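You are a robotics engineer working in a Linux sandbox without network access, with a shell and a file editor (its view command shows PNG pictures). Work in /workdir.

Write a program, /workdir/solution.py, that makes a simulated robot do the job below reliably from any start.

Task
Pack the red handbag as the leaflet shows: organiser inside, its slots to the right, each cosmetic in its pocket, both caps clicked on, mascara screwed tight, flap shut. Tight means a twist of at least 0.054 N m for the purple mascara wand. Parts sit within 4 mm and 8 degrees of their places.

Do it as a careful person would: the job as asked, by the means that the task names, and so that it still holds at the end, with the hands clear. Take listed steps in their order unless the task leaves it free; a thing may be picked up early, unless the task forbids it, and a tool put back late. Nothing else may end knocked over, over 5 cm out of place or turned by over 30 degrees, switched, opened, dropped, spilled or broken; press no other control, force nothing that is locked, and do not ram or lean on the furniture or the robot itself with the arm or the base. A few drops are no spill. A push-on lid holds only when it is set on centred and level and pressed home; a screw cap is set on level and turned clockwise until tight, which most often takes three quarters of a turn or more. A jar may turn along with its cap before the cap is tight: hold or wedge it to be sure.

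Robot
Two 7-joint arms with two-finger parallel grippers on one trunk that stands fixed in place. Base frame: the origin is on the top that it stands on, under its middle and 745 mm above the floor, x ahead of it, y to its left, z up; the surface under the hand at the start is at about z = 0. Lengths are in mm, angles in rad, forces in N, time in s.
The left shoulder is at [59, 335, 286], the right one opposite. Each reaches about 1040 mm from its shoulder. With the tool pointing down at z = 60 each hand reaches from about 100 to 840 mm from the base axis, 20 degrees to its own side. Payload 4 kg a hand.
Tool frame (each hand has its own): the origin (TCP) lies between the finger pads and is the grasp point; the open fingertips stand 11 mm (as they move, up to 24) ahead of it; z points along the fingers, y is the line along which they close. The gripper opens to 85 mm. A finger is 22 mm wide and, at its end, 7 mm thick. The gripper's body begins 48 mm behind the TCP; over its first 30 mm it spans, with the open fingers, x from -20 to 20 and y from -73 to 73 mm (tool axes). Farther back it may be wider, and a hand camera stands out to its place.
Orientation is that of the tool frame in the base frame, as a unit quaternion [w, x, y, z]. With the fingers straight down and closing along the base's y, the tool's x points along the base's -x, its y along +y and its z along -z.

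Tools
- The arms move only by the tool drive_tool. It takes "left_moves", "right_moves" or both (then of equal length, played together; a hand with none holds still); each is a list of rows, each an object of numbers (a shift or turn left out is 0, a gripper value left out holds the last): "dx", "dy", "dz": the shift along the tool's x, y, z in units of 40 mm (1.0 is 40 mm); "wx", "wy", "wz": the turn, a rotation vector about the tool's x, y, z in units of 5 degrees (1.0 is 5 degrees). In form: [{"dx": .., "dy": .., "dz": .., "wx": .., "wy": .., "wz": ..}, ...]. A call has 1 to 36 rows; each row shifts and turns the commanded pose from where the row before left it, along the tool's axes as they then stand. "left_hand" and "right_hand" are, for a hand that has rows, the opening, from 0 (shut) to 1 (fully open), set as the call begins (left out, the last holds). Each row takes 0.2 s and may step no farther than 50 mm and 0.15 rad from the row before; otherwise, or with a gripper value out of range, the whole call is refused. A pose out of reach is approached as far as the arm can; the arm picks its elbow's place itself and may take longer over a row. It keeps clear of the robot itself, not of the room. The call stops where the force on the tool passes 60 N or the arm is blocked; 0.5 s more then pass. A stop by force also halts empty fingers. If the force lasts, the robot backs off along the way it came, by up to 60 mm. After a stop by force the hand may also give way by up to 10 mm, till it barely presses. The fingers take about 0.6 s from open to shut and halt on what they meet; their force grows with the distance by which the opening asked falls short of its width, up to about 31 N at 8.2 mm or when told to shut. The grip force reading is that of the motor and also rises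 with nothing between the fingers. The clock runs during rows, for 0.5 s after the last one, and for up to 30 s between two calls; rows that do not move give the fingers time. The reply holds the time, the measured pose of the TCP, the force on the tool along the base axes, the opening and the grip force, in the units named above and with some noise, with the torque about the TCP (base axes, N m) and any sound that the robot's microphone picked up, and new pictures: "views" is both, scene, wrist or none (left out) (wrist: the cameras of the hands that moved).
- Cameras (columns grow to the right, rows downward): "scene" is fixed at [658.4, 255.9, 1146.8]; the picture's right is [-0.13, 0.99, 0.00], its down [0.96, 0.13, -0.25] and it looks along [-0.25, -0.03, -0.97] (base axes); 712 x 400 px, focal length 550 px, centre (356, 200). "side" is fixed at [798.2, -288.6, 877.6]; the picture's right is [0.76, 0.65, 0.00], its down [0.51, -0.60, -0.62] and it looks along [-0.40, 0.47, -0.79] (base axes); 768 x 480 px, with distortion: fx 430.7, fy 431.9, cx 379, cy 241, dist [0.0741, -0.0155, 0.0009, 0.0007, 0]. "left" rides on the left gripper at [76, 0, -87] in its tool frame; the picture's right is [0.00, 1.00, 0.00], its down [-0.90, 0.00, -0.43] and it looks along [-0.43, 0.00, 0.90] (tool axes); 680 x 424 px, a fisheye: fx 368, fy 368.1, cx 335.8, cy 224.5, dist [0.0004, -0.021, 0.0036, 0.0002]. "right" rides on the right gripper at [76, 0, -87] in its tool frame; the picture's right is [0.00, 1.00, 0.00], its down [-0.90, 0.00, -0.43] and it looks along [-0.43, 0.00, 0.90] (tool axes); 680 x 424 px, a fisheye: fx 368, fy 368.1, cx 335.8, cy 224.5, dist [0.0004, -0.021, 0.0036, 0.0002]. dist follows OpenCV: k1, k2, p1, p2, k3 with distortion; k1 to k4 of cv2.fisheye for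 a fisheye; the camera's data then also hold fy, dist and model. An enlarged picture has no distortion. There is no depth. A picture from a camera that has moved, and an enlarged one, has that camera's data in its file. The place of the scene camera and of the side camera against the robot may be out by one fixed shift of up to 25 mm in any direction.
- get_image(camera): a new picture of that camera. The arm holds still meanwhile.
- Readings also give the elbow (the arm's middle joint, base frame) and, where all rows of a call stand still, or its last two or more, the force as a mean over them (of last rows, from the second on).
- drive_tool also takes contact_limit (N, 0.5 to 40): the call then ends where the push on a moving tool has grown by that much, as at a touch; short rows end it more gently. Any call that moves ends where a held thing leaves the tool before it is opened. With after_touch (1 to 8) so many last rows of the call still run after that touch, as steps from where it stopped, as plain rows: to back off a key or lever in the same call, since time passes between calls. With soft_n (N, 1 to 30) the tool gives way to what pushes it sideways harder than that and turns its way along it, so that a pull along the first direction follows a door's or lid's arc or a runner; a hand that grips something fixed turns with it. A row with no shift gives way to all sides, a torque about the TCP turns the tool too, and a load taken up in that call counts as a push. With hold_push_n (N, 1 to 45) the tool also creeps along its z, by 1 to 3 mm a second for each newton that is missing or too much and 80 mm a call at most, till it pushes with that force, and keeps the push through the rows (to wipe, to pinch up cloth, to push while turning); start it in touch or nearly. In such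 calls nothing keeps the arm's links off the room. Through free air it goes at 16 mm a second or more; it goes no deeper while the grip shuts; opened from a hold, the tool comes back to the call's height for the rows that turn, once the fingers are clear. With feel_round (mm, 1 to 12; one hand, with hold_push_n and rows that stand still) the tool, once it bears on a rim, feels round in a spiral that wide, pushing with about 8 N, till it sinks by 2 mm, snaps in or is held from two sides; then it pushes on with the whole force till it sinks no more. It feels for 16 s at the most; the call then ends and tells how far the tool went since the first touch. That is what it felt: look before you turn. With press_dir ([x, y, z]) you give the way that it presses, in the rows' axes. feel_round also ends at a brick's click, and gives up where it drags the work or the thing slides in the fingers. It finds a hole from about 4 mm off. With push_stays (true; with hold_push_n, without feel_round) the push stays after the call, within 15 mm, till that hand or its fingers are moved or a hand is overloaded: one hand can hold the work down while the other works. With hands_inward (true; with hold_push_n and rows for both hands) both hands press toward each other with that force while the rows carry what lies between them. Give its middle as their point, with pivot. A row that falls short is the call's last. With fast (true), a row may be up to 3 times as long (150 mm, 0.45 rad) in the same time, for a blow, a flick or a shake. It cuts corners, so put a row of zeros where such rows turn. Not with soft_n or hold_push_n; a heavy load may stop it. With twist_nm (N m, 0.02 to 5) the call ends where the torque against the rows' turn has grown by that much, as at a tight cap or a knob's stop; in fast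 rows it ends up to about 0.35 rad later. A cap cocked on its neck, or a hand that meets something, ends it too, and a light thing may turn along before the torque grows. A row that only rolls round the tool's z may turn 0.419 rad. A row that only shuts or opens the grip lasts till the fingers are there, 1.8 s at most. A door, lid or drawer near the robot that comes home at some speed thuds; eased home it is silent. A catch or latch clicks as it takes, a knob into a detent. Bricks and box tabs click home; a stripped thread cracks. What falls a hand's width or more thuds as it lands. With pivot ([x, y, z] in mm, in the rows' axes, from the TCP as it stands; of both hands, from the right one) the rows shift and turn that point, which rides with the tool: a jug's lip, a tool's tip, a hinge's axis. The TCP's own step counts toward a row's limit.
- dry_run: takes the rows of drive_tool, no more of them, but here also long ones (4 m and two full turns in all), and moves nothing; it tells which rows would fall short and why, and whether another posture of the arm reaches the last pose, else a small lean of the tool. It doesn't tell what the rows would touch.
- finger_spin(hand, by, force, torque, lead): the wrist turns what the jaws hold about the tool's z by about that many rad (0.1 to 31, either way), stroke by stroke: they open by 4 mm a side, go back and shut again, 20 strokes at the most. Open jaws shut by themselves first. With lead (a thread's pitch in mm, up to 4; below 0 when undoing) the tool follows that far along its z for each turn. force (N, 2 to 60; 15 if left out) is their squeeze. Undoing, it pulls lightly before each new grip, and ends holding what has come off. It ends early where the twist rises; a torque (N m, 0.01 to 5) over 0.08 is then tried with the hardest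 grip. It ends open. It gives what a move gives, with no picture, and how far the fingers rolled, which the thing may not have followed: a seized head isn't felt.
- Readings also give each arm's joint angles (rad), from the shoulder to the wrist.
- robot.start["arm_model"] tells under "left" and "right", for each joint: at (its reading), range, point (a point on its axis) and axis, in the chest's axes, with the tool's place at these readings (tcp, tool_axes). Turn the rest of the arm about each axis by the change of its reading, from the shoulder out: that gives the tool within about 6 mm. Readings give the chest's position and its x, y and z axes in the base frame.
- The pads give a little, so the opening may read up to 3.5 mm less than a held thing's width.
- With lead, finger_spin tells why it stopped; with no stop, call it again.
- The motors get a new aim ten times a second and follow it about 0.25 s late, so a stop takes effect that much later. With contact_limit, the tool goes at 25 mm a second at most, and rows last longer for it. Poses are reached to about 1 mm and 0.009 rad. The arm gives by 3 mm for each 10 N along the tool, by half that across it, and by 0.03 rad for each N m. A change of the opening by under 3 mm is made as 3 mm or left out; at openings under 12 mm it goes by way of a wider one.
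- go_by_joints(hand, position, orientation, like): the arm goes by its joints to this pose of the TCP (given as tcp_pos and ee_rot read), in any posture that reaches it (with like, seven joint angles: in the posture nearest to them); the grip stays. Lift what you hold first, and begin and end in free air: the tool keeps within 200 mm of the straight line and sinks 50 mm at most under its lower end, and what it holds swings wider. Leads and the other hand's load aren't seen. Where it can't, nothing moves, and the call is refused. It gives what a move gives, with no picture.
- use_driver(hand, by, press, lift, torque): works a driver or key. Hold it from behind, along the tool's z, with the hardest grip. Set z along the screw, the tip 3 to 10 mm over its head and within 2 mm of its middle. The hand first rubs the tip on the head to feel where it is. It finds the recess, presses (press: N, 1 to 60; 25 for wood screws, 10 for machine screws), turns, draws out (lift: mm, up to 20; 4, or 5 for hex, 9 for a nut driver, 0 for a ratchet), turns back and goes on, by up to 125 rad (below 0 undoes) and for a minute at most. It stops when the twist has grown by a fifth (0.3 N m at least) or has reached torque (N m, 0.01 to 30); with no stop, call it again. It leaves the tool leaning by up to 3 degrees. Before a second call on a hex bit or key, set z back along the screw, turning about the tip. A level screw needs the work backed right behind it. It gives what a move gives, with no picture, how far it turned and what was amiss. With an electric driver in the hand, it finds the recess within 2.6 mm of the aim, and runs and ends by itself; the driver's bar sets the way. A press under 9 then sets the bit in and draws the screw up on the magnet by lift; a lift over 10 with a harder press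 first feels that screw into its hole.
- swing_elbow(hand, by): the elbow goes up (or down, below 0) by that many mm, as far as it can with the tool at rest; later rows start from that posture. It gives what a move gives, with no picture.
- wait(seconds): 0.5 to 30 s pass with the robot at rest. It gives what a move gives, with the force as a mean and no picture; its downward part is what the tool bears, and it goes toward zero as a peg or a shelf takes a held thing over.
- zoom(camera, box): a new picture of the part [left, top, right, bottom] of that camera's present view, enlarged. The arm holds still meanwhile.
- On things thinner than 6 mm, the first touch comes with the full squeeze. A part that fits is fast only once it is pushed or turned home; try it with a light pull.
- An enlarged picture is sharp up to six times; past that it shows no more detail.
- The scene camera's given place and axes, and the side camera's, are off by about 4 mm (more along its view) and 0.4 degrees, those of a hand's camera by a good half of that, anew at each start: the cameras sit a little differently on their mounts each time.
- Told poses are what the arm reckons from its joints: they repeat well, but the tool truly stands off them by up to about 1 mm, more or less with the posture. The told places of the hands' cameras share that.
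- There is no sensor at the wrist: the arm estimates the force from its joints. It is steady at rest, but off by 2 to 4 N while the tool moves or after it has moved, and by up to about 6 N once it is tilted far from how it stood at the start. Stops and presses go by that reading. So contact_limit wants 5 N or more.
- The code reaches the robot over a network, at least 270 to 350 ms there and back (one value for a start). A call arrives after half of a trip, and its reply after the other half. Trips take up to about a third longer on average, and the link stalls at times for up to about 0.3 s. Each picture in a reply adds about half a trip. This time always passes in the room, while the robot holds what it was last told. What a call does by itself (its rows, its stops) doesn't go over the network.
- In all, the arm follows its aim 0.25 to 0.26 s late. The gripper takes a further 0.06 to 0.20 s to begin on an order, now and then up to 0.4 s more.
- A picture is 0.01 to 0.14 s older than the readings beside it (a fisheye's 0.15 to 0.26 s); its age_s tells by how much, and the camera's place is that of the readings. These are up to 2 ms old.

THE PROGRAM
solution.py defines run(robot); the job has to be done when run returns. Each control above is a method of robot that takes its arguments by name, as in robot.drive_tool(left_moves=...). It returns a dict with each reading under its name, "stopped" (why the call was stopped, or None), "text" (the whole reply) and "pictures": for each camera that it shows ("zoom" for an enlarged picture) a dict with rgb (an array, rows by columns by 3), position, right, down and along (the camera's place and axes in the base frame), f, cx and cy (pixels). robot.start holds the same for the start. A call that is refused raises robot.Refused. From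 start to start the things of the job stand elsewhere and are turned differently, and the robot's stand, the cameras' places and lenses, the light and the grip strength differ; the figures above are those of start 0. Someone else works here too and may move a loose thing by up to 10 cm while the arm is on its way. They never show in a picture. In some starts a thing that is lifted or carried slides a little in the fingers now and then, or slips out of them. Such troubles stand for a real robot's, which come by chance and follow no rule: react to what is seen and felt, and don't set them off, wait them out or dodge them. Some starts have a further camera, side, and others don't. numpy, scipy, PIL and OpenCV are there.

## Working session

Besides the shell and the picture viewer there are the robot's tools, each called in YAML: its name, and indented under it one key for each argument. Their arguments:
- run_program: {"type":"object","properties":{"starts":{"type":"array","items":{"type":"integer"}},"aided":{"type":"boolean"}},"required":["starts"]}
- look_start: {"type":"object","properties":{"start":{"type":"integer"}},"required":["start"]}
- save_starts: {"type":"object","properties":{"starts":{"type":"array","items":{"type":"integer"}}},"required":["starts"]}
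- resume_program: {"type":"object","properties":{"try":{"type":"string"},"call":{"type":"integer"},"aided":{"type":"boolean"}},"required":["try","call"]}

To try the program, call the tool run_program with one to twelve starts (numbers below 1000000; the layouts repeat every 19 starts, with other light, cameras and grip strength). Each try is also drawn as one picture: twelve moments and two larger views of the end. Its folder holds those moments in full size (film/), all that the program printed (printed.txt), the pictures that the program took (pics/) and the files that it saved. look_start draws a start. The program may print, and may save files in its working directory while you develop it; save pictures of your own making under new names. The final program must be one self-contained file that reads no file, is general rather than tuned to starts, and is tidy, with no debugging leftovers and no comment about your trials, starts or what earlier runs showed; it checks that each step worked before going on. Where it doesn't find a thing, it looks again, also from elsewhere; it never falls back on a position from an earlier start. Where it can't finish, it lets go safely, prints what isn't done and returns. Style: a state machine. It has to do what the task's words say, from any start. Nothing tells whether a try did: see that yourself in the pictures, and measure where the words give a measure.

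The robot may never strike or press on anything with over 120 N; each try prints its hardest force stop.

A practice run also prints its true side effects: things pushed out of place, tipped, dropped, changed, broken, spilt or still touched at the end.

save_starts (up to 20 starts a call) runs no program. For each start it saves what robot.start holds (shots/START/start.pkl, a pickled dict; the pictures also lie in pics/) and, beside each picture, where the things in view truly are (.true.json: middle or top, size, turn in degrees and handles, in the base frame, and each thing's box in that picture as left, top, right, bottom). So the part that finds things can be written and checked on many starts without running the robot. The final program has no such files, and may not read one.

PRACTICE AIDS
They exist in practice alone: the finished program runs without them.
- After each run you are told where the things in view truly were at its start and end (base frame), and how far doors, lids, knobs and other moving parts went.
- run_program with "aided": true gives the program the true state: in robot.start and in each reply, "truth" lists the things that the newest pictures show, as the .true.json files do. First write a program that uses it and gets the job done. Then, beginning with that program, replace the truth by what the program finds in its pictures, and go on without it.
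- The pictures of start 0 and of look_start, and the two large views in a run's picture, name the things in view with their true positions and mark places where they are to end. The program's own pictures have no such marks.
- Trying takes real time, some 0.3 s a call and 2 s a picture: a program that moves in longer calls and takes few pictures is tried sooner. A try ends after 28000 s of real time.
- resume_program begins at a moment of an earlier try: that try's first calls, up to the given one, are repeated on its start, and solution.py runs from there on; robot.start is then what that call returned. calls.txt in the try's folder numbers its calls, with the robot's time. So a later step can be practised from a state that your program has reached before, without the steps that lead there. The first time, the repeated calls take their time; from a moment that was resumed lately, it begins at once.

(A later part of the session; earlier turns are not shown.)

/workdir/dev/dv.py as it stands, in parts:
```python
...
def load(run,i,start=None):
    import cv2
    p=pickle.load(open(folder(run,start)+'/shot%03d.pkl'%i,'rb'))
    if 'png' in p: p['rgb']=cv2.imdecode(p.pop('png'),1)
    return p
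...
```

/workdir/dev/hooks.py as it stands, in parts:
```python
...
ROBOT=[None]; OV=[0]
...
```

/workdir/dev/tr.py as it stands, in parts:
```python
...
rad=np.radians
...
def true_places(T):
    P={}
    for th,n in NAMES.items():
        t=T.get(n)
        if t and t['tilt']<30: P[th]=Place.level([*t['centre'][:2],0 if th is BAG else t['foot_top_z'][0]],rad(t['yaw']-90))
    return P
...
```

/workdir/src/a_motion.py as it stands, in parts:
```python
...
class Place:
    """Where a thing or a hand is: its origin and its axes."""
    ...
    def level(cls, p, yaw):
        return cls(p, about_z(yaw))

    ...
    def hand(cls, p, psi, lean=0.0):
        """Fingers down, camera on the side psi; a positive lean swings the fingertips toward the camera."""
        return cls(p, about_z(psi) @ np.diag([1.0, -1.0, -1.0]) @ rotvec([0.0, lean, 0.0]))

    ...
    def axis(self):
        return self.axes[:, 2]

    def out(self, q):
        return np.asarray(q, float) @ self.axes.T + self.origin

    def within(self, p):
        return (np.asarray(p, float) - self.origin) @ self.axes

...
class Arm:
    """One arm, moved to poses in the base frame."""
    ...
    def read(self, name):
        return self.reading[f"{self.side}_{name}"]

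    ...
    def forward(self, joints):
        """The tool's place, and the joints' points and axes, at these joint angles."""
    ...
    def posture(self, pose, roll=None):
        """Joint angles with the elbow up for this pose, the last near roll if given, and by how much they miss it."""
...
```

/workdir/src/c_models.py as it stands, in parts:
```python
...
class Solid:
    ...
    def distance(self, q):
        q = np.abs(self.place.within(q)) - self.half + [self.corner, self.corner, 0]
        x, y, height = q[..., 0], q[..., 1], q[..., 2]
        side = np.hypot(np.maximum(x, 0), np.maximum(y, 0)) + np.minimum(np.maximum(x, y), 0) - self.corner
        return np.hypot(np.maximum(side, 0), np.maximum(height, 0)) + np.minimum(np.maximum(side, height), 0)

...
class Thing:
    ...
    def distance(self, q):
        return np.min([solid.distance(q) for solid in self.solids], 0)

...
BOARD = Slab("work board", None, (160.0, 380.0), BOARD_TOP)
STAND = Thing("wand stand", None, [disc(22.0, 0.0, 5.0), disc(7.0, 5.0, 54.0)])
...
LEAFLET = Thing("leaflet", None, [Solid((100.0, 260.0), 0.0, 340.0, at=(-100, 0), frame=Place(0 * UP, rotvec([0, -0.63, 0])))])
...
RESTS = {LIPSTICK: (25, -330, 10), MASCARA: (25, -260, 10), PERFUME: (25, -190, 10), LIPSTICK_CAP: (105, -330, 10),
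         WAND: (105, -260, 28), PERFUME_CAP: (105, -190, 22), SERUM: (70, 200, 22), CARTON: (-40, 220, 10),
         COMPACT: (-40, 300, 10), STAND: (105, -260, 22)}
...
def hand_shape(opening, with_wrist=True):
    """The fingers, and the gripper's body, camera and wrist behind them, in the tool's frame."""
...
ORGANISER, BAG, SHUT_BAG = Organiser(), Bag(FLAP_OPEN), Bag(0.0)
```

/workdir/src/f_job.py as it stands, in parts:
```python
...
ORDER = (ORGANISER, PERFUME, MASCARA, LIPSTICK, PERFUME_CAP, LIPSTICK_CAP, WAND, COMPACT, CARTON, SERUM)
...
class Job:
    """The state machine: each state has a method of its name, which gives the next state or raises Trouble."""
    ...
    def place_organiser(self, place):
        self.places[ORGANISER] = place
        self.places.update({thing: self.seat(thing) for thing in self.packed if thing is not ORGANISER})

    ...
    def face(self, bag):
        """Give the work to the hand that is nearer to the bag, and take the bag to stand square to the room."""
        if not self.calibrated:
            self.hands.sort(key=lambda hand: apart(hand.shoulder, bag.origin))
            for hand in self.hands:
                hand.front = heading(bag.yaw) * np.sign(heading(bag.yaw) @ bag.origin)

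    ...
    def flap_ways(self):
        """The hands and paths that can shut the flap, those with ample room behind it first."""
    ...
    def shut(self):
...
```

View /workdir/my/f216.png

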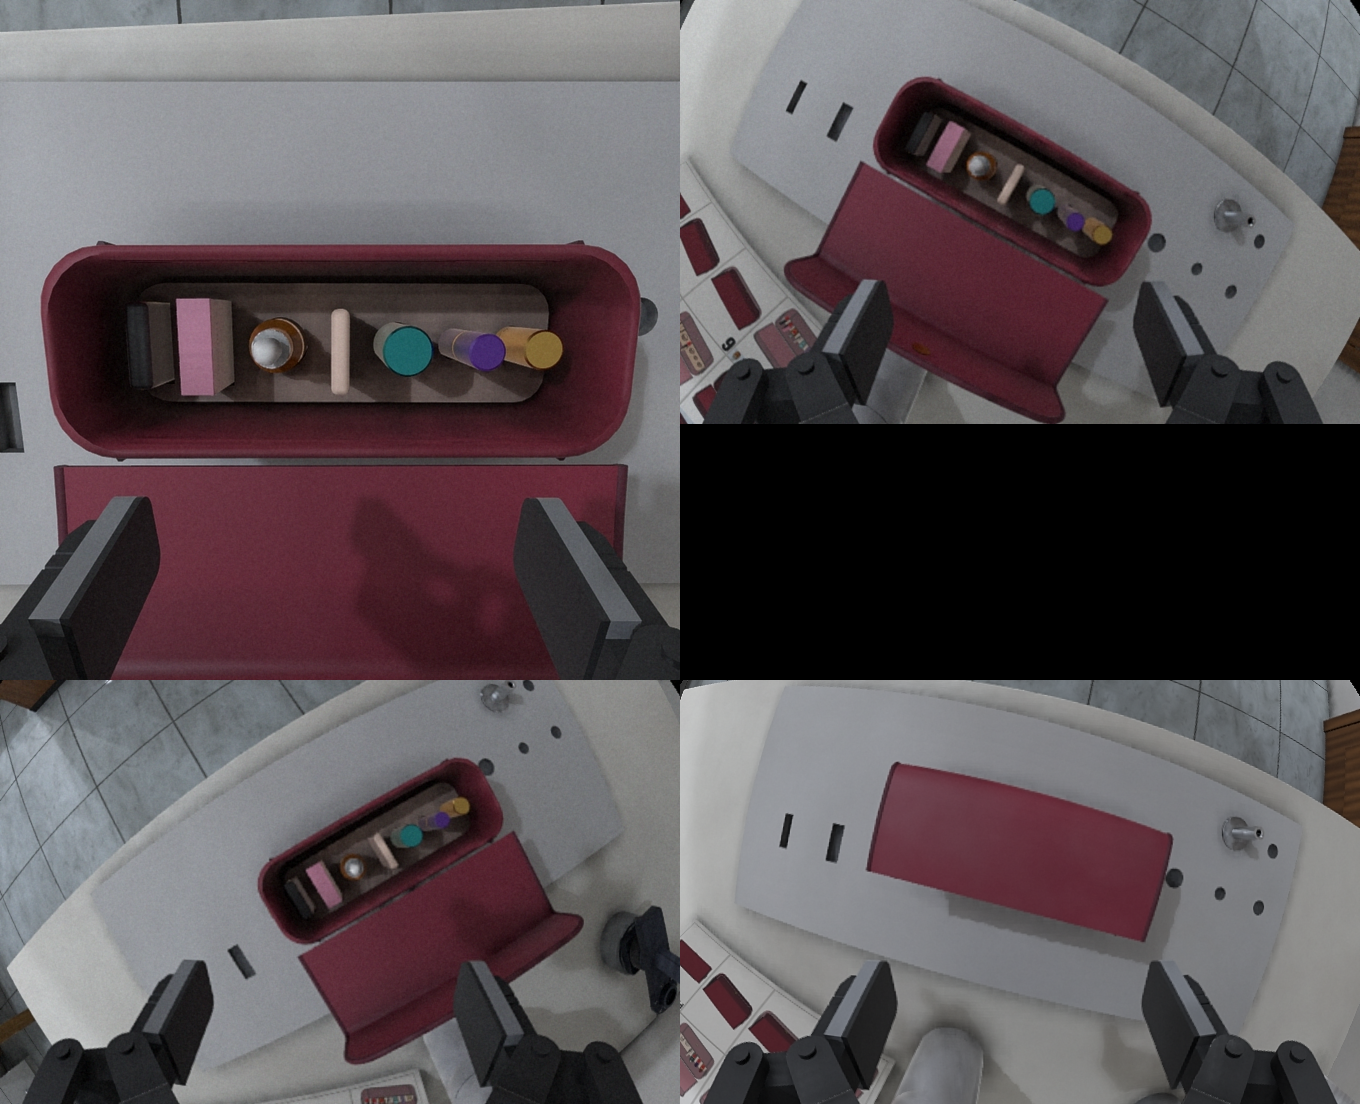

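```bash
cd /workdir; sed -n 1,194p src/e_hands.py
```

```text
# ---------------------------------------------------------------- hands

PARKS = {"left": Place.hand([285, 600, 400], 0.8), "right": Place.hand([300, -420, 380], -0.3)}
CRUISE, BERTH, WIDE, TOUCH = 150.0, 25.0, 85.0, 6.0


class Hand(Arm):
    """An arm with its camera and its load, which keeps clear of what is known to be on the table."""

    def __init__(self, robot, side, world):
        super().__init__(robot, side)
        picture = robot.start["pictures"][side]
        self.world, self.camera = world, Camera(picture)
        self.lens = self.pose.inverse() @ Place(picture["position"], np.transpose([picture[k] for k in CAMERA_AXES]))
        self.thing, self.hold, self.width, self.parked = None, None, 0.0, False

    def call(self, name, **arguments):
        super().call(name, **arguments)
        if self.thing:
            self.world.places[self.thing] = self.pose @ self.hold
            if self.opening < self.width - 3.0:
                thing, self.thing = self.thing, None
                raise Trouble(f"the {thing.name} slipped out of the fingers")

    def view(self, picture):
        return View(picture, self.camera, [(hand_shape(round(self.opening), False), self.pose)])

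    def look(self):
        view = self.view(self.ask("get_image", camera=self.side)["pictures"][self.side])
        self.world.balance(view)
        return view

    def zoom(self, *groups, margin=14):
        """An enlarged picture of these groups of points."""
        lens = self.pose @ self.lens
        whole = View({**self.camera.picture, "position": lens.origin, **dict(zip(CAMERA_AXES, lens.axes.T))}, self.camera)
        pixels = whole.project(np.concatenate(groups))
        low, high = np.maximum(pixels.min(0) - margin, 0), np.minimum(pixels.max(0) + margin, [whole.width, whole.height])
        if (high - low).min() < 2 * margin:
            return self.look()
        return self.view(self.ask("zoom", camera=self.side, box=[*low.tolist(), *high.tolist()])["pictures"]["zoom"])

    def bulk(self, opening):
        """Points on the hand and its load, in the tool's frame."""
        points = hand_shape(round(opening)).skin
        return np.concatenate([points, self.hold.out(self.thing.skin)]) if self.thing else points

    def room(self, points, *poses):
        return self.world.room(points, poses, [self.thing])

    def cleared(self, pose, opening):
        """The pose, raised until the hand is well clear of everything."""
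        while self.room(self.bulk(opening), pose) < 12.0 and pose.origin[2] < 450:
            pose = pose.shifted(15.0 * UP)
        return pose

    def may_reach(self, pose):
        """The other hand is parked whenever this one moves, and is given a wide berth."""
        clear = all(apart(pose.origin, park.origin) > 200.0 for side, park in PARKS.items() if side != self.side)
        return clear and super().may_reach(pose)

    def can_visit(self, pose):
        return self.reaches(pose, pose.raised_to(max(pose.origin[2], CRUISE + 45.0)))

    def vantage(self, eye, point, psi):
        """A pose, turned to about psi, that has the camera at eye and the point in the clear part of its picture."""
        for turn in sorted(np.radians(np.arange(-180, 180, 15)), key=abs):
            for lean in (0.3, 0.0, 0.55):
                pose = Place.hand(eye, psi + turn, lean).nudged(np.r_[-self.lens.origin, 0, 0, 0])
                x, y, z = (pose @ self.lens).within(point)
                if abs(x) < 0.7 * z and -0.42 * z < y < 0.15 * z and self.may_reach(pose):
                    if self.room(self.bulk(WIDE), pose, pose.shifted(40 * UP)) > 20.0 and self.can_visit(pose):
                        return pose
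        return None

    def move(self, *goals, **options):
        if not self.go(*goals, **options):
            raise Trouble(f"the {self.side} hand was held up on its way")

    def aloft(self, pose):
        """The pose, raised as far into the free air as the arm may take it."""
        higher = [pose.raised_to(z) for z in (360.0, 330.0, 300.0, 270.0) if z > pose.origin[2]]
        return next(filter(self.reaches, higher), pose)

    def route(self, goal, points):
        """The corners of the lowest way across to over the goal that is clear for these points on the hand."""
        best = (np.inf, None)
        for floor in np.arange(CRUISE + 15.0, 350.0, 30.0):
            ends = [pose.shifted(max(0.0, floor - pose.out(points)[:, 2].min()) * UP) for pose in (self.pose, goal)]
            corners = [pose.shifted(max(0.0, floor - pose.out(points)[:, 2].min()) * UP) for pose in self.swing(*ends)]
            corners = ends[:1] + corners + ends[1:]
            swept = np.concatenate([pose.out(points) for pose in ends[:1] + between(corners, 15.0)])
            crowding = sum(BERTH - room for room in self.world.clearances(swept, [self.thing, self.world.trunk], BERTH))
            best = min(best, (crowding + floor / 100, corners), key=lambda entry: entry[0])
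            if crowding < 0.5:
                break
        return best[1]

    def hop(self, goal, opening=None):
        """Get to a goal that rows can't reach, by the joints and through the free air."""
        self.go(self.aloft(self.pose))
        try:
            self.jump(self.aloft(goal))
        except Refusal:  # An upper arm that has rolled over can only be righted where it stands upright.
            near = Place.hand(at_height(self.shoulder + 300.0 * heading(self.radial(self.pose.origin)), 360.0), self.pose.psi)
            self.move(near)
            self.jump(near)
            self.jump(self.aloft(goal))
        self.move(goal, opening=opening)

    def draw_in(self, top):
        """Go up nearer to the shoulder, where the arm can't go straight up to this pose."""
        inward = -70.0 * heading(self.radial(top.origin))
        way = [self.pose, self.pose.shifted(inward), top.shifted(inward)]
        if self.world.room(self.bulk(self.opening), way, [self.thing, self.world.trunk]) < 1.0:
            raise Trouble(f"the {self.side} hand has no room to rise")
        self.move(*way[1:])

    def travel(self, goal, opening=None):
        """Go up, across and down to the goal."""
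        points = np.concatenate([self.bulk(width) for width in (self.opening, opening) if width is not None])
        first, *corners = self.route(goal, points)
        while self.off(first) > 3.0 and self.falls_short(self.go(first)):
            self.draw_in(first)
            first, *corners = self.route(goal, points)
        self.parked, way = False, between([self.pose] + corners)
        if self.prepare(way)[1] or self.falls_short(self.follow(way, opening=opening)):
            self.hop(corners[-1], opening)
        self.raise_elbow(150.0)
        if self.off(goal) > 3.0 and self.falls_short(self.go(goal)):
            self.hop(goal)

    def falls_short(self, arrived):
        """Whether the last move ended out of the arm's reach; one that was stopped is a trouble."""
        if not arrived and self.reading["stopped"]:
            raise Trouble(f"the {self.side} hand was stopped on its way")
        return not arrived

    def withdraw(self):
        """Let go of what isn't carried, and get out and up from wherever the hand is."""
        if self.lift > TOUCH:
            self.ease()
        if not self.thing and self.read("gripper_force") > 5.0 and self.opening > 2.0:
            self.grip(self.opening + 6.0)
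        lowest = self.pose.out(self.bulk(self.opening))[:, 2].min()
        if lowest < CRUISE:
            out = self.pose if self.thing else self.pose.backed(40.0)
            self.go(out, out.raised_to(max(out.origin[2], self.pose.origin[2] + CRUISE - lowest)), step=25.0)

    def park(self):
        if not self.parked:
            self.travel(PARKS[self.side])
            self.raise_elbow()
            self.parked = True
            if self.sag() > 80.0:
                with suppress(Refusal):
                    self.hop(PARKS[self.side])

    def feel(self, goal, step=4.0):
        """Move to the goal, but stop at a touch; tell how far short of it the hand ended."""
        self.go(goal, step=step, contact_limit=TOUCH)
        return float(np.linalg.norm(self.pose.origin - goal.origin))

    def take(self, thing, width):
        """Shut the jaws on the thing."""
        if not width - 4.5 < self.grip(0.0) < width + 2.5:
            self.grip(width + 10.0)
            raise Trouble(f"the {thing.name} is not between the fingers")
        self.thing, self.width = thing, self.opening
        self.hold = self.pose.inverse() @ self.world.places[thing]

    def release(self, spare):
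        self.thing = None
        self.grip(self.width + spare)

    def put_down(self):
        """Lower the load, if there is one, until it touches, and let go."""
        if self.thing:
            self.feel(self.pose.shifted(-(self.pose.out(self.bulk(self.opening))[:, 2].min() + 4.0) * UP), 3.0)
            self.release(12.0)

    def check_hold(self, view):
        """Find where the load now sits between the pads; a slide or a tilt has to fit clearly better than none."""
        thing, pads, held = self.thing, self.pose.backed(7.0 - tip_reach(self.width)), self.pose @ self.hold
        patches, best = self.world.patches([view], thing, held), (0.3, held)
        for slide, tilt in ((0, 0), (4, 0), (9, 0), (15, 0), (-5, 0), (-11, 0), (0, -0.1), (0, 0.1), (0, -0.28), (0, 0.28)):
            guess = pads.nudged([0, 0, slide, 0, tilt, 0]) @ pads.inverse() @ held
            spread = [0.5 if slide else 1.2, 1.2, 3.0 if slide else 0.4, 0.01, 0.08 if tilt else 0.012, 0.01]
            place, share = self.world.fit([view], thing, guess, pads, spread, (3.0, 1.5, 1.0, 0.6))
            score = (share + self.world.agreement(patches, place, 0.0)) / 2 - 0.08 * bool(slide) - 0.14 * bool(tilt)
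            best = max(best, (score, place), key=lambda entry: entry[0])
        self.hold, self.world.places[thing] = self.pose.inverse() @ best[1], best[1]

    def roll(self, angle, step=0.33, **options):
```

```bash
cd /workdir; cat > solution.py <<'E'
exec(open('/workdir/dev/hooks.py').read())
def run(robot):
    robot=ROBOT[0]=Log(robot); now=robot.start
    robot.start=dict(pickle.load(open('/workdir/shots/7/start.pkl','rb')))
    J=Job(robot)
    r=robot.r.drive_tool(left_moves=[{}],views='scene'); robot.upd(r); robot.last=r
    for h in J.hands: h.reading=r; h.parked=h.side=='right'
    T=robot.truth; P=true_places(T)
    J.places[BAG]=P[BAG]; J.places[BOARD]=P[BAG]@Place([-10.,0,0]); J.packed=list(ORDER); J.place_organiser(P[ORGANISER])
    J.places[STAND]=J.places[BOARD]@Place(RESTS[STAND])
    l=T['handbag leaflet']; J.places[LEAFLET]=Place.level([*l['centre'][:2],0],rad(l['yaw']-90))@Place([120.,0,0])
    J.face(P[BAG]); J.calibrated=True; J.thing=None
    oc=Arm.call
    def call(self,name,**k):
        oc(self,name,**k)
        r=robot.r.get_image(camera='side' if 'side' in now.get('pictures',{}) else 'scene'); robot.upd(r); T=robot.truth
        print(name[:6],self.read('tcp_pos'),self.read('joint angles'),self.read('elbow'),'F',self.read('contact_force'),self.reading['stopped'],'| bag',T['red handbag']['centre'],T['red handbag']['tilt'],'org',T['beige organiser']['centre'])
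    Arm.call=call
    print('bag',T['red handbag']['centre'],'org',T['beige organiser']['centre'],J.hand.read('joint angles'),J.hand.read('tcp_pos'))
    print([(h.side,p[0].origin.round()) for h,p in J.flap_ways()])
    try: J.shut()
    except Trouble as e: print(e)
E
ls shots | tr '\n' ' '
```

```text
0 1 10 11 12 13 14 15 16 17 18 2 3 4 5 6 7 8 9 
```

resume_program:
  try: "070_start216"
  call: 393
  aided: true

```text
start 216: the program crashed; ended at 766 s after 1 calls; force stops 0; side effects: none; picture: runs/071_start216/film.png
truly, at the start (base frame, mm): red handbag middle [355.0, 301.0, 80.0], turned 88.0 degrees; beige organiser middle [239.0, 47.0, 72.0], turned 88.0 degrees; gold lipstick middle [516.0, 202.0, 36.0], turned 77.0 degrees; purple mascara middle [359.0, 41.0, 41.0], turned 88.0 degrees; teal perfume spray middle [362.0, 110.0, 50.0], turned 88.0 degrees; orange serum bottle middle [423.0, 498.0, 69.0], turned 88.0 degrees; pink highlighter carton middle [314.0, 523.0, 46.0], turned 88.0 degrees; black blusher compact middle [317.0, 603.0, 40.0], turned 88.0 degrees; gold lipstick cap middle [467.0, -111.0, 10.0], turned -64.0 degrees; purple mascara wand middle [439.0, 37.0, 70.0], turned 88.0 degrees; teal perfume cap middle [442.0, 107.0, 35.0], turned 88.0 degrees; steel wand stand middle [439.0, 37.0, 49.0], turned 88.0 degrees; red handbag flap middle [245.0, 305.0, 163.0], turned to 172.0 degrees (shut 0.0, open 172.0)
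truly, at the end (base frame, mm): red handbag middle [355.0, 301.0, 80.0], turned 88.0 degrees; beige organiser middle [356.0, 301.0, 78.0], turned 87.0 degrees; gold lipstick middle [352.0, 205.0, 71.0], turned 76.0 degrees; purple mascara middle [353.0, 238.0, 66.0], turned 129.0 degrees; teal perfume spray middle [354.0, 270.0, 75.0], turned 88.0 degrees; orange serum bottle middle [357.0, 335.0, 82.0], turned 87.0 degrees; pink highlighter carton middle [359.0, 370.0, 71.0], turned 87.0 degrees; black blusher compact middle [360.0, 403.0, 65.0], turned 87.0 degrees; gold lipstick cap middle [352.0, 205.0, 90.0], turned -59.0 degrees; purple mascara wand middle [353.0, 238.0, 91.0], turned 116.0 degrees; teal perfume cap middle [354.0, 270.0, 108.0], turned 72.0 degrees; red handbag flap middle [245.0, 305.0, 163.0], turned to 172.0 degrees (shut 0.0, open 172.0); white work board middle [345.0, 301.0, 11.0], turned 88.0 degrees; steel wand stand middle [440.0, 37.0, 49.0], turned 88.0 degrees
truly, parts that move: red handbag flap turns from 0 (shut) to 172 (open) degrees: 172 at the start, 172 to 172 on the way, 172 at the end
Traceback (most recent call last):
  File "solution.py", line 11, in run
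    l=T['handbag leaflet']; J.places[LEAFLET]=Place.level([*l['centre'][:2],0],rad(l['yaw']-90))@Place([120.,0,0])
      ~^^^^^^^^^^^^^^^^^^^
KeyError: 'handbag leaflet'
```

```bash
cd /workdir; sed -i "s/    l=T\['handbag leaflet'\];/    l=dict(centre=[-5,634],yaw=74);/" solution.py; sed -i "s/r=robot.r.get_image(camera='side' if 'side' in now.get('pictures',{}) else 'scene')/r=robot.r.get_image(camera='scene')/" solution.py; ls runs/070_start216/pics | head -10
```

```text
000_left.json
000_left.png
000_right.json
000_right.png
000_scene.json
000_scene.png
000_side.json
000_side.png
005_scene.json
005_scene.png
```

resume_program:
  try: "070_start216"
  call: 393
  aided: true

```text
start 216: the program ran to its end; ended at 815 s after 23 calls; force stops 0; side effects: none; picture: runs/072_start216/film.png
truly, at the start (base frame, mm): red handbag middle [355.0, 301.0, 80.0], turned 88.0 degrees; beige organiser middle [239.0, 47.0, 72.0], turned 88.0 degrees; gold lipstick middle [516.0, 202.0, 36.0], turned 77.0 degrees; purple mascara middle [359.0, 41.0, 41.0], turned 88.0 degrees; teal perfume spray middle [362.0, 110.0, 50.0], turned 88.0 degrees; orange serum bottle middle [423.0, 498.0, 69.0], turned 88.0 degrees; pink highlighter carton middle [314.0, 523.0, 46.0], turned 88.0 degrees; black blusher compact middle [317.0, 603.0, 40.0], turned 88.0 degrees; gold lipstick cap middle [467.0, -111.0, 10.0], turned -64.0 degrees; purple mascara wand middle [439.0, 37.0, 70.0], turned 88.0 degrees; teal perfume cap middle [442.0, 107.0, 35.0], turned 88.0 degrees; steel wand stand middle [439.0, 37.0, 49.0], turned 88.0 degrees; red handbag flap middle [245.0, 305.0, 163.0], turned to 172.0 degrees (shut 0.0, open 172.0)
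truly, at the end (base frame, mm): red handbag middle [355.0, 301.0, 80.0], turned 88.0 degrees; beige organiser middle [356.0, 301.0, 78.0], turned 87.0 degrees; gold lipstick middle [352.0, 205.0, 71.0], turned 76.0 degrees; purple mascara middle [354.0, 238.0, 66.0], turned 129.0 degrees; teal perfume spray middle [354.0, 270.0, 75.0], turned 88.0 degrees; orange serum bottle middle [357.0, 335.0, 82.0], turned 87.0 degrees; pink highlighter carton middle [359.0, 370.0, 71.0], turned 87.0 degrees; black blusher compact middle [360.0, 403.0, 65.0], turned 87.0 degrees; gold lipstick cap middle [352.0, 205.0, 90.0], turned -59.0 degrees; purple mascara wand middle [354.0, 238.0, 91.0], turned 116.0 degrees; teal perfume cap middle [354.0, 270.0, 108.0], turned 72.0 degrees; red handbag flap middle [376.0, 300.0, 126.0], turned to -0.0 degrees (shut 0.0, open 172.0); white work board middle [345.0, 301.0, 11.0], turned 88.0 degrees; steel wand stand middle [440.0, 37.0, 49.0], turned 88.0 degrees
truly, parts that move: red handbag flap turns from 0 (shut) to 172 (open) degrees: 172 at the start, -0 to 172 on the way, -0 at the end
bag [355.0, 301.0, 80.0] org [356.0, 301.0, 78.0] [2.464, 0.302, 2.662, 2.292, -0.258, 0.892, 0.38] [321.1, 304.0, 250.4]
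[('left', array([199., 236., 284.])), ('left', array([198., 216., 284.])), ('right', array([200., 261., 284.])), ('right', array([199., 236., 284.])), ('right', array([198., 216., 284.]))]
drive_ [321.1, 304.3, 276.9] [2.454, 0.346, 2.688, 2.222, -0.264, 1.0, 0.4] [-41.0, 224.1, 681.0] F [-1.4, -1.4, 1.0] None | bag [355.0, 301.0, 80.0] 0 org [356.0, 301.0, 78.0]
swing_ [321.0, 304.3, 276.7] [2.655, 0.307, 2.813, 2.22, -0.183, 0.972, 0.291] [-46.0, 254.2, 686.1] F [-2.3, -0.8, 1.1] None | bag [355.0, 301.0, 80.0] 0 org [356.0, 301.0, 78.0]
drive_ [320.9, 304.3, 276.7] [2.655, 0.307, 2.813, 2.22, -0.183, 0.972, 0.291] [-46.0, 254.2, 686.1] F [-2.2, -0.9, 1.2] None | bag [355.0, 301.0, 80.0] 0 org [356.0, 301.0, 78.0]
go_by_ [198.6, 236.1, 283.9] [-0.988, 0.653, -2.328, 2.169, 0.457, 1.466, -1.473] [185.0, 548.9, 622.9] F [-1.0, 0.4, 1.3] None | bag [355.0, 301.0, 80.0] 0 org [356.0, 301.0, 78.0]
drive_ [199.6, 236.9, 283.7] [-0.988, 0.653, -2.332, 2.171, 0.461, 1.468, -1.47] [185.0, 548.9, 622.9] F [-0.6, 0.2, 1.6] None | bag [355.0, 301.0, 80.0] 0 org [356.0, 301.0, 78.0]
swing_ [199.6, 236.8, 283.6] [-1.869, 0.361, -2.621, 2.178, 0.187, 1.285, -0.796] [1.0, 463.8, 680.9] F [-1.1, 0.8, 1.2] None | bag [355.0, 301.0, 80.0] 0 org [356.0, 301.0, 78.0]
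drive_ [198.6, 236.5, 249.0] [-1.887, 0.319, -2.592, 2.274, 0.183, 1.148, -0.766] [4.1, 448.1, 685.8] F [-0.8, 0.5, 1.0] None | bag [355.0, 301.0, 80.0] 0 org [356.0, 301.0, 78.0]
drive_ [198.4, 235.8, 194.0] [-1.854, 0.211, -2.478, 2.416, 0.169, 0.901, -0.712] [20.0, 407.0, 698.0] F [-1.2, 0.3, 1.5] None | bag [355.0, 301.0, 80.0] 0 org [356.0, 301.0, 78.0]
drive_ [322.7, 233.0, 268.4] [-1.915, -0.009, -2.185, 1.988, -0.012, 1.15, -0.23] [47.9, 317.1, 707.0] F [-0.8, -0.4, 2.0] None | bag [355.0, 301.0, 80.0] 0 org [356.0, 301.0, 78.0]
drive_ [384.8, 230.9, 243.2] [-2.126, -0.248, -2.182, 1.894, -0.23, 1.115, 0.07] [104.1, 229.8, 693.1] F [-0.5, -1.0, 1.7] None | bag [355.0, 301.0, 80.0] 0 org [356.0, 301.0, 78.0]
drive_ [385.3, 230.7, 360.3] [-2.066, -0.131, -2.171, 1.599, -0.113, 1.47, -0.061] [75.0, 270.0, 701.9] F [-0.7, 0.9, 0.5] None | bag [355.0, 301.0, 80.0] 0 org [356.0, 301.0, 78.0]
```

```bash
cd /workdir; cp solution.py /tmp/res216.py; cat > solution.py <<'E'
def run(robot):
    s=robot.start
    print({k:v for k,v in s.items() if k.startswith('left')}, s['text'][-400:])
    r=robot.get_image(camera='scene')
    for t in r['truth']:
        if 'handbag' in t['name'] or 'organiser' in t['name']: print(t['name'],t['centre'],t['tilt'])
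E
```

```text
(no output)
```

resume_program:
  try: "070_start216"
  call: 397
  aided: true

```text
start 216: the program crashed; ended at 784 s after 1 calls; force stops 0; side effects: none; picture: runs/073_start216/film.png
truly, at the start (base frame, mm): red handbag middle [355.0, 301.0, 80.0], turned 88.0 degrees; beige organiser middle [239.0, 47.0, 72.0], turned 88.0 degrees; gold lipstick middle [516.0, 202.0, 36.0], turned 77.0 degrees; purple mascara middle [359.0, 41.0, 41.0], turned 88.0 degrees; teal perfume spray middle [362.0, 110.0, 50.0], turned 88.0 degrees; orange serum bottle middle [423.0, 498.0, 69.0], turned 88.0 degrees; pink highlighter carton middle [314.0, 523.0, 46.0], turned 88.0 degrees; black blusher compact middle [317.0, 603.0, 40.0], turned 88.0 degrees; gold lipstick cap middle [467.0, -111.0, 10.0], turned -64.0 degrees; purple mascara wand middle [439.0, 37.0, 70.0], turned 88.0 degrees; teal perfume cap middle [442.0, 107.0, 35.0], turned 88.0 degrees; steel wand stand middle [439.0, 37.0, 49.0], turned 88.0 degrees; red handbag flap middle [245.0, 305.0, 163.0], turned to 172.0 degrees (shut 0.0, open 172.0)
truly, at the end (base frame, mm): red handbag middle [348.0, 300.0, 80.0], turned 88.0 degrees; beige organiser middle [344.0, 300.0, 78.0], turned 89.0 degrees; purple mascara middle [342.0, 236.0, 66.0], turned 125.0 degrees; teal perfume spray middle [344.0, 269.0, 75.0], turned 89.0 degrees; orange serum bottle middle [345.0, 333.0, 82.0], turned 89.0 degrees; pink highlighter carton middle [347.0, 369.0, 71.0], turned 88.0 degrees; black blusher compact middle [347.0, 401.0, 65.0], turned 89.0 degrees; gold lipstick cap middle [343.0, 204.0, 90.0], turned -57.0 degrees; purple mascara wand middle [342.0,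 236.0, 91.0], turned 112.0 degrees; teal perfume cap middle [344.0, 269.0, 108.0], turned 73.0 degrees; red handbag flap middle [238.0, 303.0, 163.0], turned to 172.0 degrees (shut 0.0, open 172.0); white work board middle [345.0, 301.0, 11.0], turned 88.0 degrees; steel wand stand middle [440.0, 37.0, 49.0], turned 88.0 degrees
truly, parts that move: red handbag flap turns from 0 (shut) to 172 (open) degrees: 172 at the start, 172 to 172 on the way, 172 at the end
{'left_tcp_pos': [199.1, 238.7, 284.1], 'left_ee_rot': [0.001, 1.0, -0.021, -0.002], 'left_contact_force': [-0.8, 0.2, 2.4], 'left_moment': [-0.12, -0.1, 0.01], 'left_opening': 85.2, 'left_gripper_force': 0.1, 'left_joint angles': [-0.998, 0.658, -2.332, 2.169, 0.457, 1.471, -1.457], 'left_elbow': [183.9, 552.0, 622.1]} right_tcp_pos: [300.7, -420.6, 380.3]
right_ee_rot: [-0.002, 0.989, -0.149, 0.0]
right_contact_force: [0.4, -0.2, 0.5]
right_moment: [0.03, 0.03, 0.07]
right_opening: 85.2
right_gripper_force: 0.1
right_joint angles: [0.3, -0.182, 0.538, 1.763, 0.089, 1.534, -0.072]
right_elbow: [-8.0, -356.9, 699.9]
chest position: [-0.1, 0.2, 285.9]
chest axes: [[1.0, 0.0, 0.0], [0.0, 1.0, 0.0], [0.0, 0.0, 1.0]]
red handbag [348.0, 300.0, 80.0] 0
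beige organiser [344.0, 300.0, 78.0] 0
Traceback (most recent call last):
  File "solution.py", line 6, in run
    if 'handbag' in t['name'] or 'organiser' in t['name']: print(t['name'],t['centre'],t['tilt'])
                                                                                       ~^^^^^^^^
KeyError: 'tilt'
```

```bash
cd /workdir; cp old/sol_070.py solution.py; cat > /tmp/hops.py <<'E'
import glob,re,collections
n=0;runs=0
for f in sorted(glob.glob('runs/*/log.txt')):
    if int(f[5:8])<52 or int(f[5:8])>68: continue
    runs+=1
    L=open(f).read().split('\n'); st='';prev=None
    for l in L:
        if l.startswith('=='): st=' '.join(l.split()[1:3])
        m=re.match(r' #(\d+) (\w+) (\w) \d+ .*?(\[[-\d., ]+\]) F .* E (\[.*?\]).* t ([\d.]+)$',l)
        if m:
            if m[2]=='go_by': print(f[5:-8],st,m[3],prev[4],prev[5],'->',m[4],m[5],'%.0fs'%(float(m[6])-float(prev[6]))); n+=1
            prev=m
print(runs,n)
E
python3 /tmp/hops.py | cut -c1-170 | tail -70; for r in 057 062 066 069 070; do for d in runs/${r}_*; do awk -v d=$d '{if($4=="go_by_joints") printf "%s:%d/%.0fs ", substr(d,15), $1, $2-p; p=$2}' $d/calls.txt; done; echo; done
```

```text
052_start109  l [352.1, 580.4, 359.9] [76, 435, 693] -> [351.9, 580.5, 360.3] [54, 480, 679] 2s
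052_start109  l [290.3, 528.7, 361.0] [6, 398, 698] -> [290.5, 529.5, 360.3] [50, 331, 707] 5s
053_start111 SHUT None l [320.6, 292.7, 270.1] [-45, 258, 687] -> [201.3, 223.7, 300.4] [-66, 373, 685] 9s
053_start112 SHUT None l [314.2, 286.9, 278.1] [-56, 255, 684] -> [195.5, 218.9, 360.1] [-64, 398, 682] 8s
053_start114 SHUT None l [323.2, 293.2, 300.9] [-51, 230, 680] -> [203.8, 225.3, 359.6] [-77, 367, 682] 8s
053_start115 SHUT None l [339.9, 303.6, 359.6] [-38, 222, 681] -> [219.8, 237.1, 359.8] [-48, 402, 686] 8s
053_start116 SHUT None l [332.4, 314.1, 300.6] [-35, 227, 683] -> [214.5, 243.6, 299.3] [164, 552, 628] 14s
053_start118 SURVEY organiser l [284.7, 599.9, 400.2] [114, 338, 703] -> [300.7, 389.1, 374.2] [-44, 274, 690] 4s
053_start119 SHUT None l [333.7, 296.8, 359.9] [-48, 223, 679] -> [216.3, 223.6, 359.8] [-56, 381, 687] 8s
053_start121 SHUT None l [320.6, 300.9, 277.4] [-45, 255, 687] -> [200.0, 235.3, 283.7] [182, 548, 625] 14s
053_start122 FIND blusher l [309.7, 311.3, 250.1] [-32, 413, 688] -> [176.2, 710.6, 360.2] [52, 319, 706] 7s
054_start113  r [110.6, -37.8, 359.2] [59, -346, 706] -> [110.7, -37.2, 359.9] [59, -346, 706] 1s
054_start113  r [110.7, -37.2, 359.9] [59, -346, 706] -> [269.8, 0.3, 360.2] [107, -266, 699] 13s
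054_start113  l [284.9, 599.9, 399.6] [176, 307, 690] -> [285.2, 599.8, 399.4] [78, 362, 705] 7s
055_start113 SURVEY organiser l [283.9, 600.0, 400.5] [169, 308, 692] -> [285.4, 600.1, 400.0] [80, 362, 705] 7s
055_start113 SET_DOWN serum l [392.8, 577.2, 360.3] [36, 341, 706] -> [426.5, 608.3, 299.9] [139, 694, 481] 6s
055_start113 SHUT None l [318.1, 295.2, 299.8] [-60, 285, 687] -> [195.7, 231.4, 284.1] [-64, 387, 684] 3s
055_start132 FIND blusher l [218.3, 526.3, 359.7] [72, 355, 706] -> [329.0, 596.8, 330.0] [247, 444, 645] 6s
055_start132 FIND blusher l [360.9, 592.1, 359.9] [52, 335, 707] -> [266.0, 349.3, 359.7] [-42, 211, 677] 6s
055_start132 FIND blusher l [267.2, 372.5, 360.7] [-28, 242, 688] -> [-19.1, 150.8, 359.6] [113, 435, 690] 8s
055_start132 FIND blusher l [284.1, 232.2, 360.9] [126, 299, 700] -> [182.4, 456.4, 359.8] [-35, 231, 684] 4s
055_start3 GRASP perfume l [314.6, 181.5, 359.5] [48, 349, 706] -> [462.7, 221.8, 236.2] [405, 438, 501] 9s
055_start3 SET_DOWN blusher l [293.4, 523.4, 360.2] [75, 302, 706] -> [292.9, 523.7, 360.3] [47, 331, 706] 7s
055_start3 LATCH None l [308.0, 330.4, 249.2] [-47, 382, 690] -> [326.7, 338.4, 325.5] [-52, 256, 685] 6s
055_start4 SET_DOWN mascara l [274.8, 92.0, 360.2] [134, 312, 700] -> [413.1, 646.7, 360.2] [105, 637, 570] 10s
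055_start4 SET_DOWN serum l [344.0, 435.4, 359.7] [62, 299, 706] -> [344.3, 435.6, 360.1] [49, 335, 706] 8s
055_start4 SET_DOWN serum l [344.3, 435.6, 360.1] [49, 335, 706] -> [442.8, 601.9, 204.5] [391, 426, 528] 7s
056_start15 SURVEY organiser l [285.0, 599.5, 400.1] [95, 350, 705] -> [314.7, 373.4, 365.7] [-48, 229, 680] 5s
056_start9 SURVEY organiser l [285.1, 599.2, 400.7] [93, 350, 705] -> [310.0, 330.0, 364.8] [-39, 250, 687] 5s
060_start154 SET_DOWN lipstick l [292.0, 9.7, 359.2] [58, 167, 674] -> [284.3, 24.7, 360.0] [77, 207, 688] 10s
060_start154 SHUT None l [330.4, 316.0, 300.1] [-35, 225, 682] -> [212.3, 244.2, 299.8] [161, 553, 628] 14s
060_start157 SHUT None l [334.9, 295.2, 359.9] [-46, 223, 679] -> [217.4, 247.8, 299.4] [156, 555, 628] 14s
060_start159 FIND mascara l [358.6, 38.5, 361.1] [304, 342, 628] -> [344.6, -4.6, 360.4] [156, 178, 666] 6s
060_start159 SHUT None l [319.5, 302.4, 277.7] [-47, 254, 686] -> [197.4, 217.2, 359.7] [-67, 385, 683] 9s
060_start161 SURVEY organiser r [299.7, -419.9, 379.9] [-14, -390, 696] -> [300.1, -419.8, 379.8] [2, -316, 702] 4s
060_start161 RECOVER organiser l [315.5, 306.8, 360.3] [5, 364, 702] -> [297.8, 378.5, 373.7] [-31, 277, 693] 6s
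060_start162 SURVEY organiser l [238.6, -16.2, 360.1] [62, 338, 707] -> [113.8, 157.5, 359.7] [149, 467, 673] 5s
060_start164 SHUT None l [325.6, 289.4, 300.7] [-50, 240, 682] -> [208.0, 219.4, 360.0] [-72, 360, 684] 9s
060_start165 SHUT None l [324.7, 290.9, 299.7] [-52, 247, 683] -> [206.3, 245.3, 284.3] [165, 557, 625] 14s
061_start170 SHUT None l [358.9, 287.3, 359.8] [48, 302, 706] -> [358.1, 288.2, 359.8] [51, 339, 706] 7s
061_start170 SHUT None l [358.1, 288.2, 359.8] [51, 339, 706] -> [204.0, 223.5, 359.8] [-81, 356, 681] 2s
061_start171 SET_DOWN highlighter l [302.3, 512.3, 360.1] [71, 301, 706] -> [302.5, 512.3, 360.1] [48, 331, 706] 8s
061_start171 SET_DOWN highlighter l [302.5, 512.3, 360.1] [48, 331, 706] -> [370.4, 605.0, 359.9] [85, 517, 662] 6s
061_start172 SET_DOWN lipstick l [447.2, -30.1, 192.0] [264, 50, 525] -> [287.9, 71.8, 359.9] [11, 127, 651] 10s
061_start173 SHUT None l [331.7, 314.5, 299.7] [-35, 225, 682] -> [214.4, 242.4, 300.1] [162, 552, 629] 14s
061_start175 SET_DOWN blusher l [296.3, 519.0, 359.6] [73, 302, 706] -> [296.6, 519.4, 359.6] [49, 329, 706] 8s
061_start175 SET_DOWN blusher l [296.6, 519.4, 359.6] [49, 329, 706] -> [369.8, 632.3, 359.8] [82, 453, 688] 8s
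063_start181 SURVEY organiser l [241.5, -20.6, 359.7] [-24, 285, 696] -> [114.9, 147.4, 360.1] [115, 429, 691] 7s
063_start181 FIND perfume l [413.6, 216.1, 360.3] [62, 358, 706] -> [242.7, 440.3, 360.6] [-29, 285, 695] 6s
063_start181 FIND perfume l [242.6, 439.7, 360.7] [-31, 287, 694] -> [170.6, 118.8, 359.7] [81, 437, 692] 7s
064_start170 SURVEY organiser l [374.8, -4.5, 359.6] [116, 258, 697] -> [106.6, 570.6, 360.2] [61, 263, 701] 9s
064_start171 SURVEY organiser l [374.5, -1.2, 359.6] [93, 246, 697] -> [101.7, 566.4, 359.8] [62, 260, 701] 9s
064_start180 SURVEY organiser r [299.9, -419.9, 379.4] [-14, -393, 695] -> [300.1, -419.5, 379.4] [3, -315, 702] 3s
064_start181 SURVEY organiser l [239.6, -18.3, 359.7] [-29, 284, 695] -> [458.5, 571.9, 360.3] [163, 428, 682] 10s
064_start184 SURVEY organiser l [370.2, 0.4, 360.1] [112, 263, 698] -> [102.4, 572.5, 360.0] [62, 266, 702] 9s
064_start186 SURVEY organiser r [300.2, -420.2, 380.1] [-13, -389, 696] -> [300.2, -420.2, 379.9] [4, -316, 703] 4s
065_start154 SURVEY organiser l [382.0, 22.9, 360.9] [102, 271, 700] -> [106.7, 588.0, 359.6] [57, 278, 703] 9s
065_start170 SURVEY organiser l [375.2, -4.9, 360.6] [116, 260, 697] -> [106.1, 570.8, 359.8] [58, 264, 701] 9s
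065_start181 SURVEY organiser l [242.9, -20.7, 360.2] [-11, 291, 699] -> [457.8, 570.8, 360.1] [159, 429, 683] 10s
065_start181 FIND perfume l [246.9, 441.6, 360.3] [-35, 306, 695] -> [178.4, 119.2, 359.9] [77, 434, 693] 6s
065_start184 SURVEY organiser l [371.4, 0.3, 359.9] [95, 250, 697] -> [102.8, 571.7, 359.8] [62, 267, 702] 9s
067_start5 SURVEY organiser l [391.2, 8.8, 360.7] [112, 256, 697] -> [107.5, 572.8, 359.8] [61, 264, 701] 9s
067_start5 CALIBRATE organiser l [313.6, 465.3, 359.9] [3, 385, 699] -> [266.5, 508.0, 360.3] [-12, 243, 691] 5s
068_start10 FIND perfume l [272.0, 488.7, 360.3] [-51, 313, 691] -> [143.4, 141.3, 270.1] [46, 478, 679] 7s
068_start14 FIND perfume l [143.1, 46.9, 361.3] [58, 347, 706] -> [136.7, 44.5, 359.8] [59, 345, 706] 1s
068_start14 GRASP perfume l [123.5, -271.9, 232.5] [67, 94, 634] -> [171.7, -362.1, 269.9] [171, 0, 523] 6s
068_start14 GRASP perfume r [263.7, 62.7, 360.2] [71, -96, 635] -> [258.6, 62.3, 359.9] [70, -91, 632] 1s
068_start2 SET_DOWN lipstick l [230.8, 89.2, 359.1] [58, 351, 706] -> [230.7, 88.8, 359.9] [55, 348, 706] 2s
068_start5 SURVEY organiser l [393.0, 9.6, 361.2] [112, 254, 696] -> [107.6, 572.0, 360.4] [60, 262, 701] 9s
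71 72
152:395/8s 153:393/14s 154:169/2s 154:402/14s 161:205/10s 162:12/5s 167:5/3s 167:10/5s 
180:5/3s 181:14/6s 183:399/8s 184:410/14s 184:423/7s 186:5/3s 187:424/9s 
188:360/9s 189:13/9s 189:447/14s 189:460/6s 190:403/8s 192:401/14s 195:408/15s 197:397/9s 200:61/8s 
202:15/9s 202:401/8s 203:423/8s 207:371/9s 208:434/9s 209:14/9s 209:401/8s 211:397/14s 
212:13/9s 214:387/14s 216:397/14s 216:411/6s 217:13/9s 221:402/14s 222:13/9s 222:424/14s 
```

```bash
cd /workdir; cat > /tmp/hopsim.py <<'E'
exec(open('/workdir/dev/tr.py').read())
class R: start=pickle.load(open('/workdir/shots/7/start.pkl','rb'))
J=Job(R); h=J.hands[0]; W=J.world
print(h.limits.T, h.palm,h.upper,h.fore)
bag=W.places[BAG]=Place.level([355,301,0],rad(-2)); print('flap top',bag.out(BAG.skin)[:,2].max())
a=np.array([2.655, 0.307, 2.813, 2.22, -0.183, 0.972, 0.291]); b=np.array([-0.998, 0.658, -2.332, 2.169, 0.457, 1.471, -1.457])
def sim(a,b):
    for t in np.linspace(0,1,15):
        p,pts,_=h.forward(a+(b-a)*t); s=p.out(hand_shape(85).skin)
        print('%.2f'%t,p.origin.round(),p.axis.round(2),'low',s[:,2].min().round(),'room',round(BAG.distance(bag.within(s)).min()),'elbow',pts[3].round())
sim(a,b)
g=h.forward(b)[0]; print(h.posture(g)); sim(a,h.posture(g)[0])
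E
python3 /tmp/hopsim.py
```

```text
[[-3.05 -2.2  -3.05  0.03 -3.05 -2.04 -3.05]
 [ 3.05  2.2   3.05  2.53  3.05  2.04  3.05]] 309.50012924068386 420.84075372995903 314.45861412910915
flap top 219.10799491179807
0.00 [321. 304. 277.] [ 0.25 -0.01 -0.97] low 263.0 room 98 elbow [-46. 254. 686.]
0.07 [309. 296. 262.] [ 0.17  0.1  -0.98] low 244.0 room 79 elbow [-32. 222. 682.]
0.14 [296. 293. 242.] [ 0.07  0.23 -0.97] low 220.0 room 61 elbow [ -9. 193. 678.]
0.21 [280. 294. 220.] [-0.04  0.34 -0.94] low 193.0 room 42 elbow [ 24. 171. 674.]
0.29 [261. 297. 199.] [-0.16  0.43 -0.89] low 166.0 room 18 elbow [ 63. 158. 670.]
0.36 [239. 300. 181.] [-0.26  0.5  -0.82] low 145.0 room -2 elbow [107. 155. 666.]
0.43 [217. 301. 167.] [-0.36  0.54 -0.76] low 130.0 room -2 elbow [153. 166. 662.]
0.50 [196. 298. 159.] [-0.43  0.56 -0.71] low 122.0 room -2 elbow [197. 189. 658.]
0.57 [179. 291. 157.] [-0.47  0.55 -0.69] low 121.0 room -2 elbow [235. 225. 654.]
0.64 [168. 280. 162.] [-0.49  0.51 -0.71] low 128.0 room -2 elbow [263. 272. 650.]
0.71 [164. 267. 173.] [-0.48  0.45 -0.75] low 142.0 room -1 elbow [279. 328. 646.]
0.79 [167. 254. 190.] [-0.43  0.36 -0.83] low 163.0 room 10 elbow [279. 388. 641.]
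0.86 [176. 243. 215.] [-0.34  0.25 -0.91] low 192.0 room 22 elbow [263. 449. 635.]
0.93 [188. 238. 246.] [-0.2   0.12 -0.97] low 229.0 room 25 elbow [231. 505. 629.]
1.00 [199. 239. 284.] [-0. -0. -1.] low 273.0 room 55 elbow [184. 552. 622.]
(array([-1.  ,  0.66, -2.33,  2.17,  0.46,  1.47, -1.46]), 0.01519729696262745)
0.00 [321. 304. 277.] [ 0.25 -0.01 -0.97] low 263.0 room 98 elbow [-46. 254. 686.]
0.07 [309. 296. 262.] [ 0.17  0.1  -0.98] low 244.0 room 79 elbow [-32. 222. 682.]
0.14 [296. 293. 242.] [ 0.07  0.23 -0.97] low 220.0 room 61 elbow [ -9. 193. 678.]
0.21 [280. 294. 220.] [-0.04  0.34 -0.94] low 193.0 room 42 elbow [ 24. 171. 674.]
0.29 [261. 297. 199.] [-0.16  0.43 -0.89] low 166.0 room 18 elbow [ 63. 158. 670.]
0.36 [239. 300. 181.] [-0.26  0.5  -0.82] low 145.0 room -2 elbow [107. 155. 666.]
0.43 [217. 301. 167.] [-0.36  0.54 -0.76] low 130.0 room -2 elbow [153. 166. 662.]
0.50 [196. 298. 159.] [-0.43  0.56 -0.71] low 122.0 room -2 elbow [197. 189. 658.]
0.57 [179. 291. 157.] [-0.47  0.55 -0.69] low 121.0 room -2 elbow [235. 225. 654.]
0.64 [168. 280. 162.] [-0.49  0.51 -0.71] low 128.0 room -2 elbow [263. 272. 650.]
0.71 [164. 267. 173.] [-0.48  0.45 -0.75] low 142.0 room -1 elbow [278. 328. 646.]
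0.79 [167. 254. 190.] [-0.43  0.36 -0.83] low 163.0 room 10 elbow [279. 388. 641.]
0.86 [176. 243. 215.] [-0.34  0.25 -0.91] low 192.0 room 22 elbow [263. 449. 635.]
0.93 [188. 238. 246.] [-0.2   0.12 -0.97] low 229.0 room 25 elbow [231. 505. 629.]
1.00 [199. 239. 284.] [-0. -0. -1.] low 273.0 room 55 elbow [184. 552. 622.]
```

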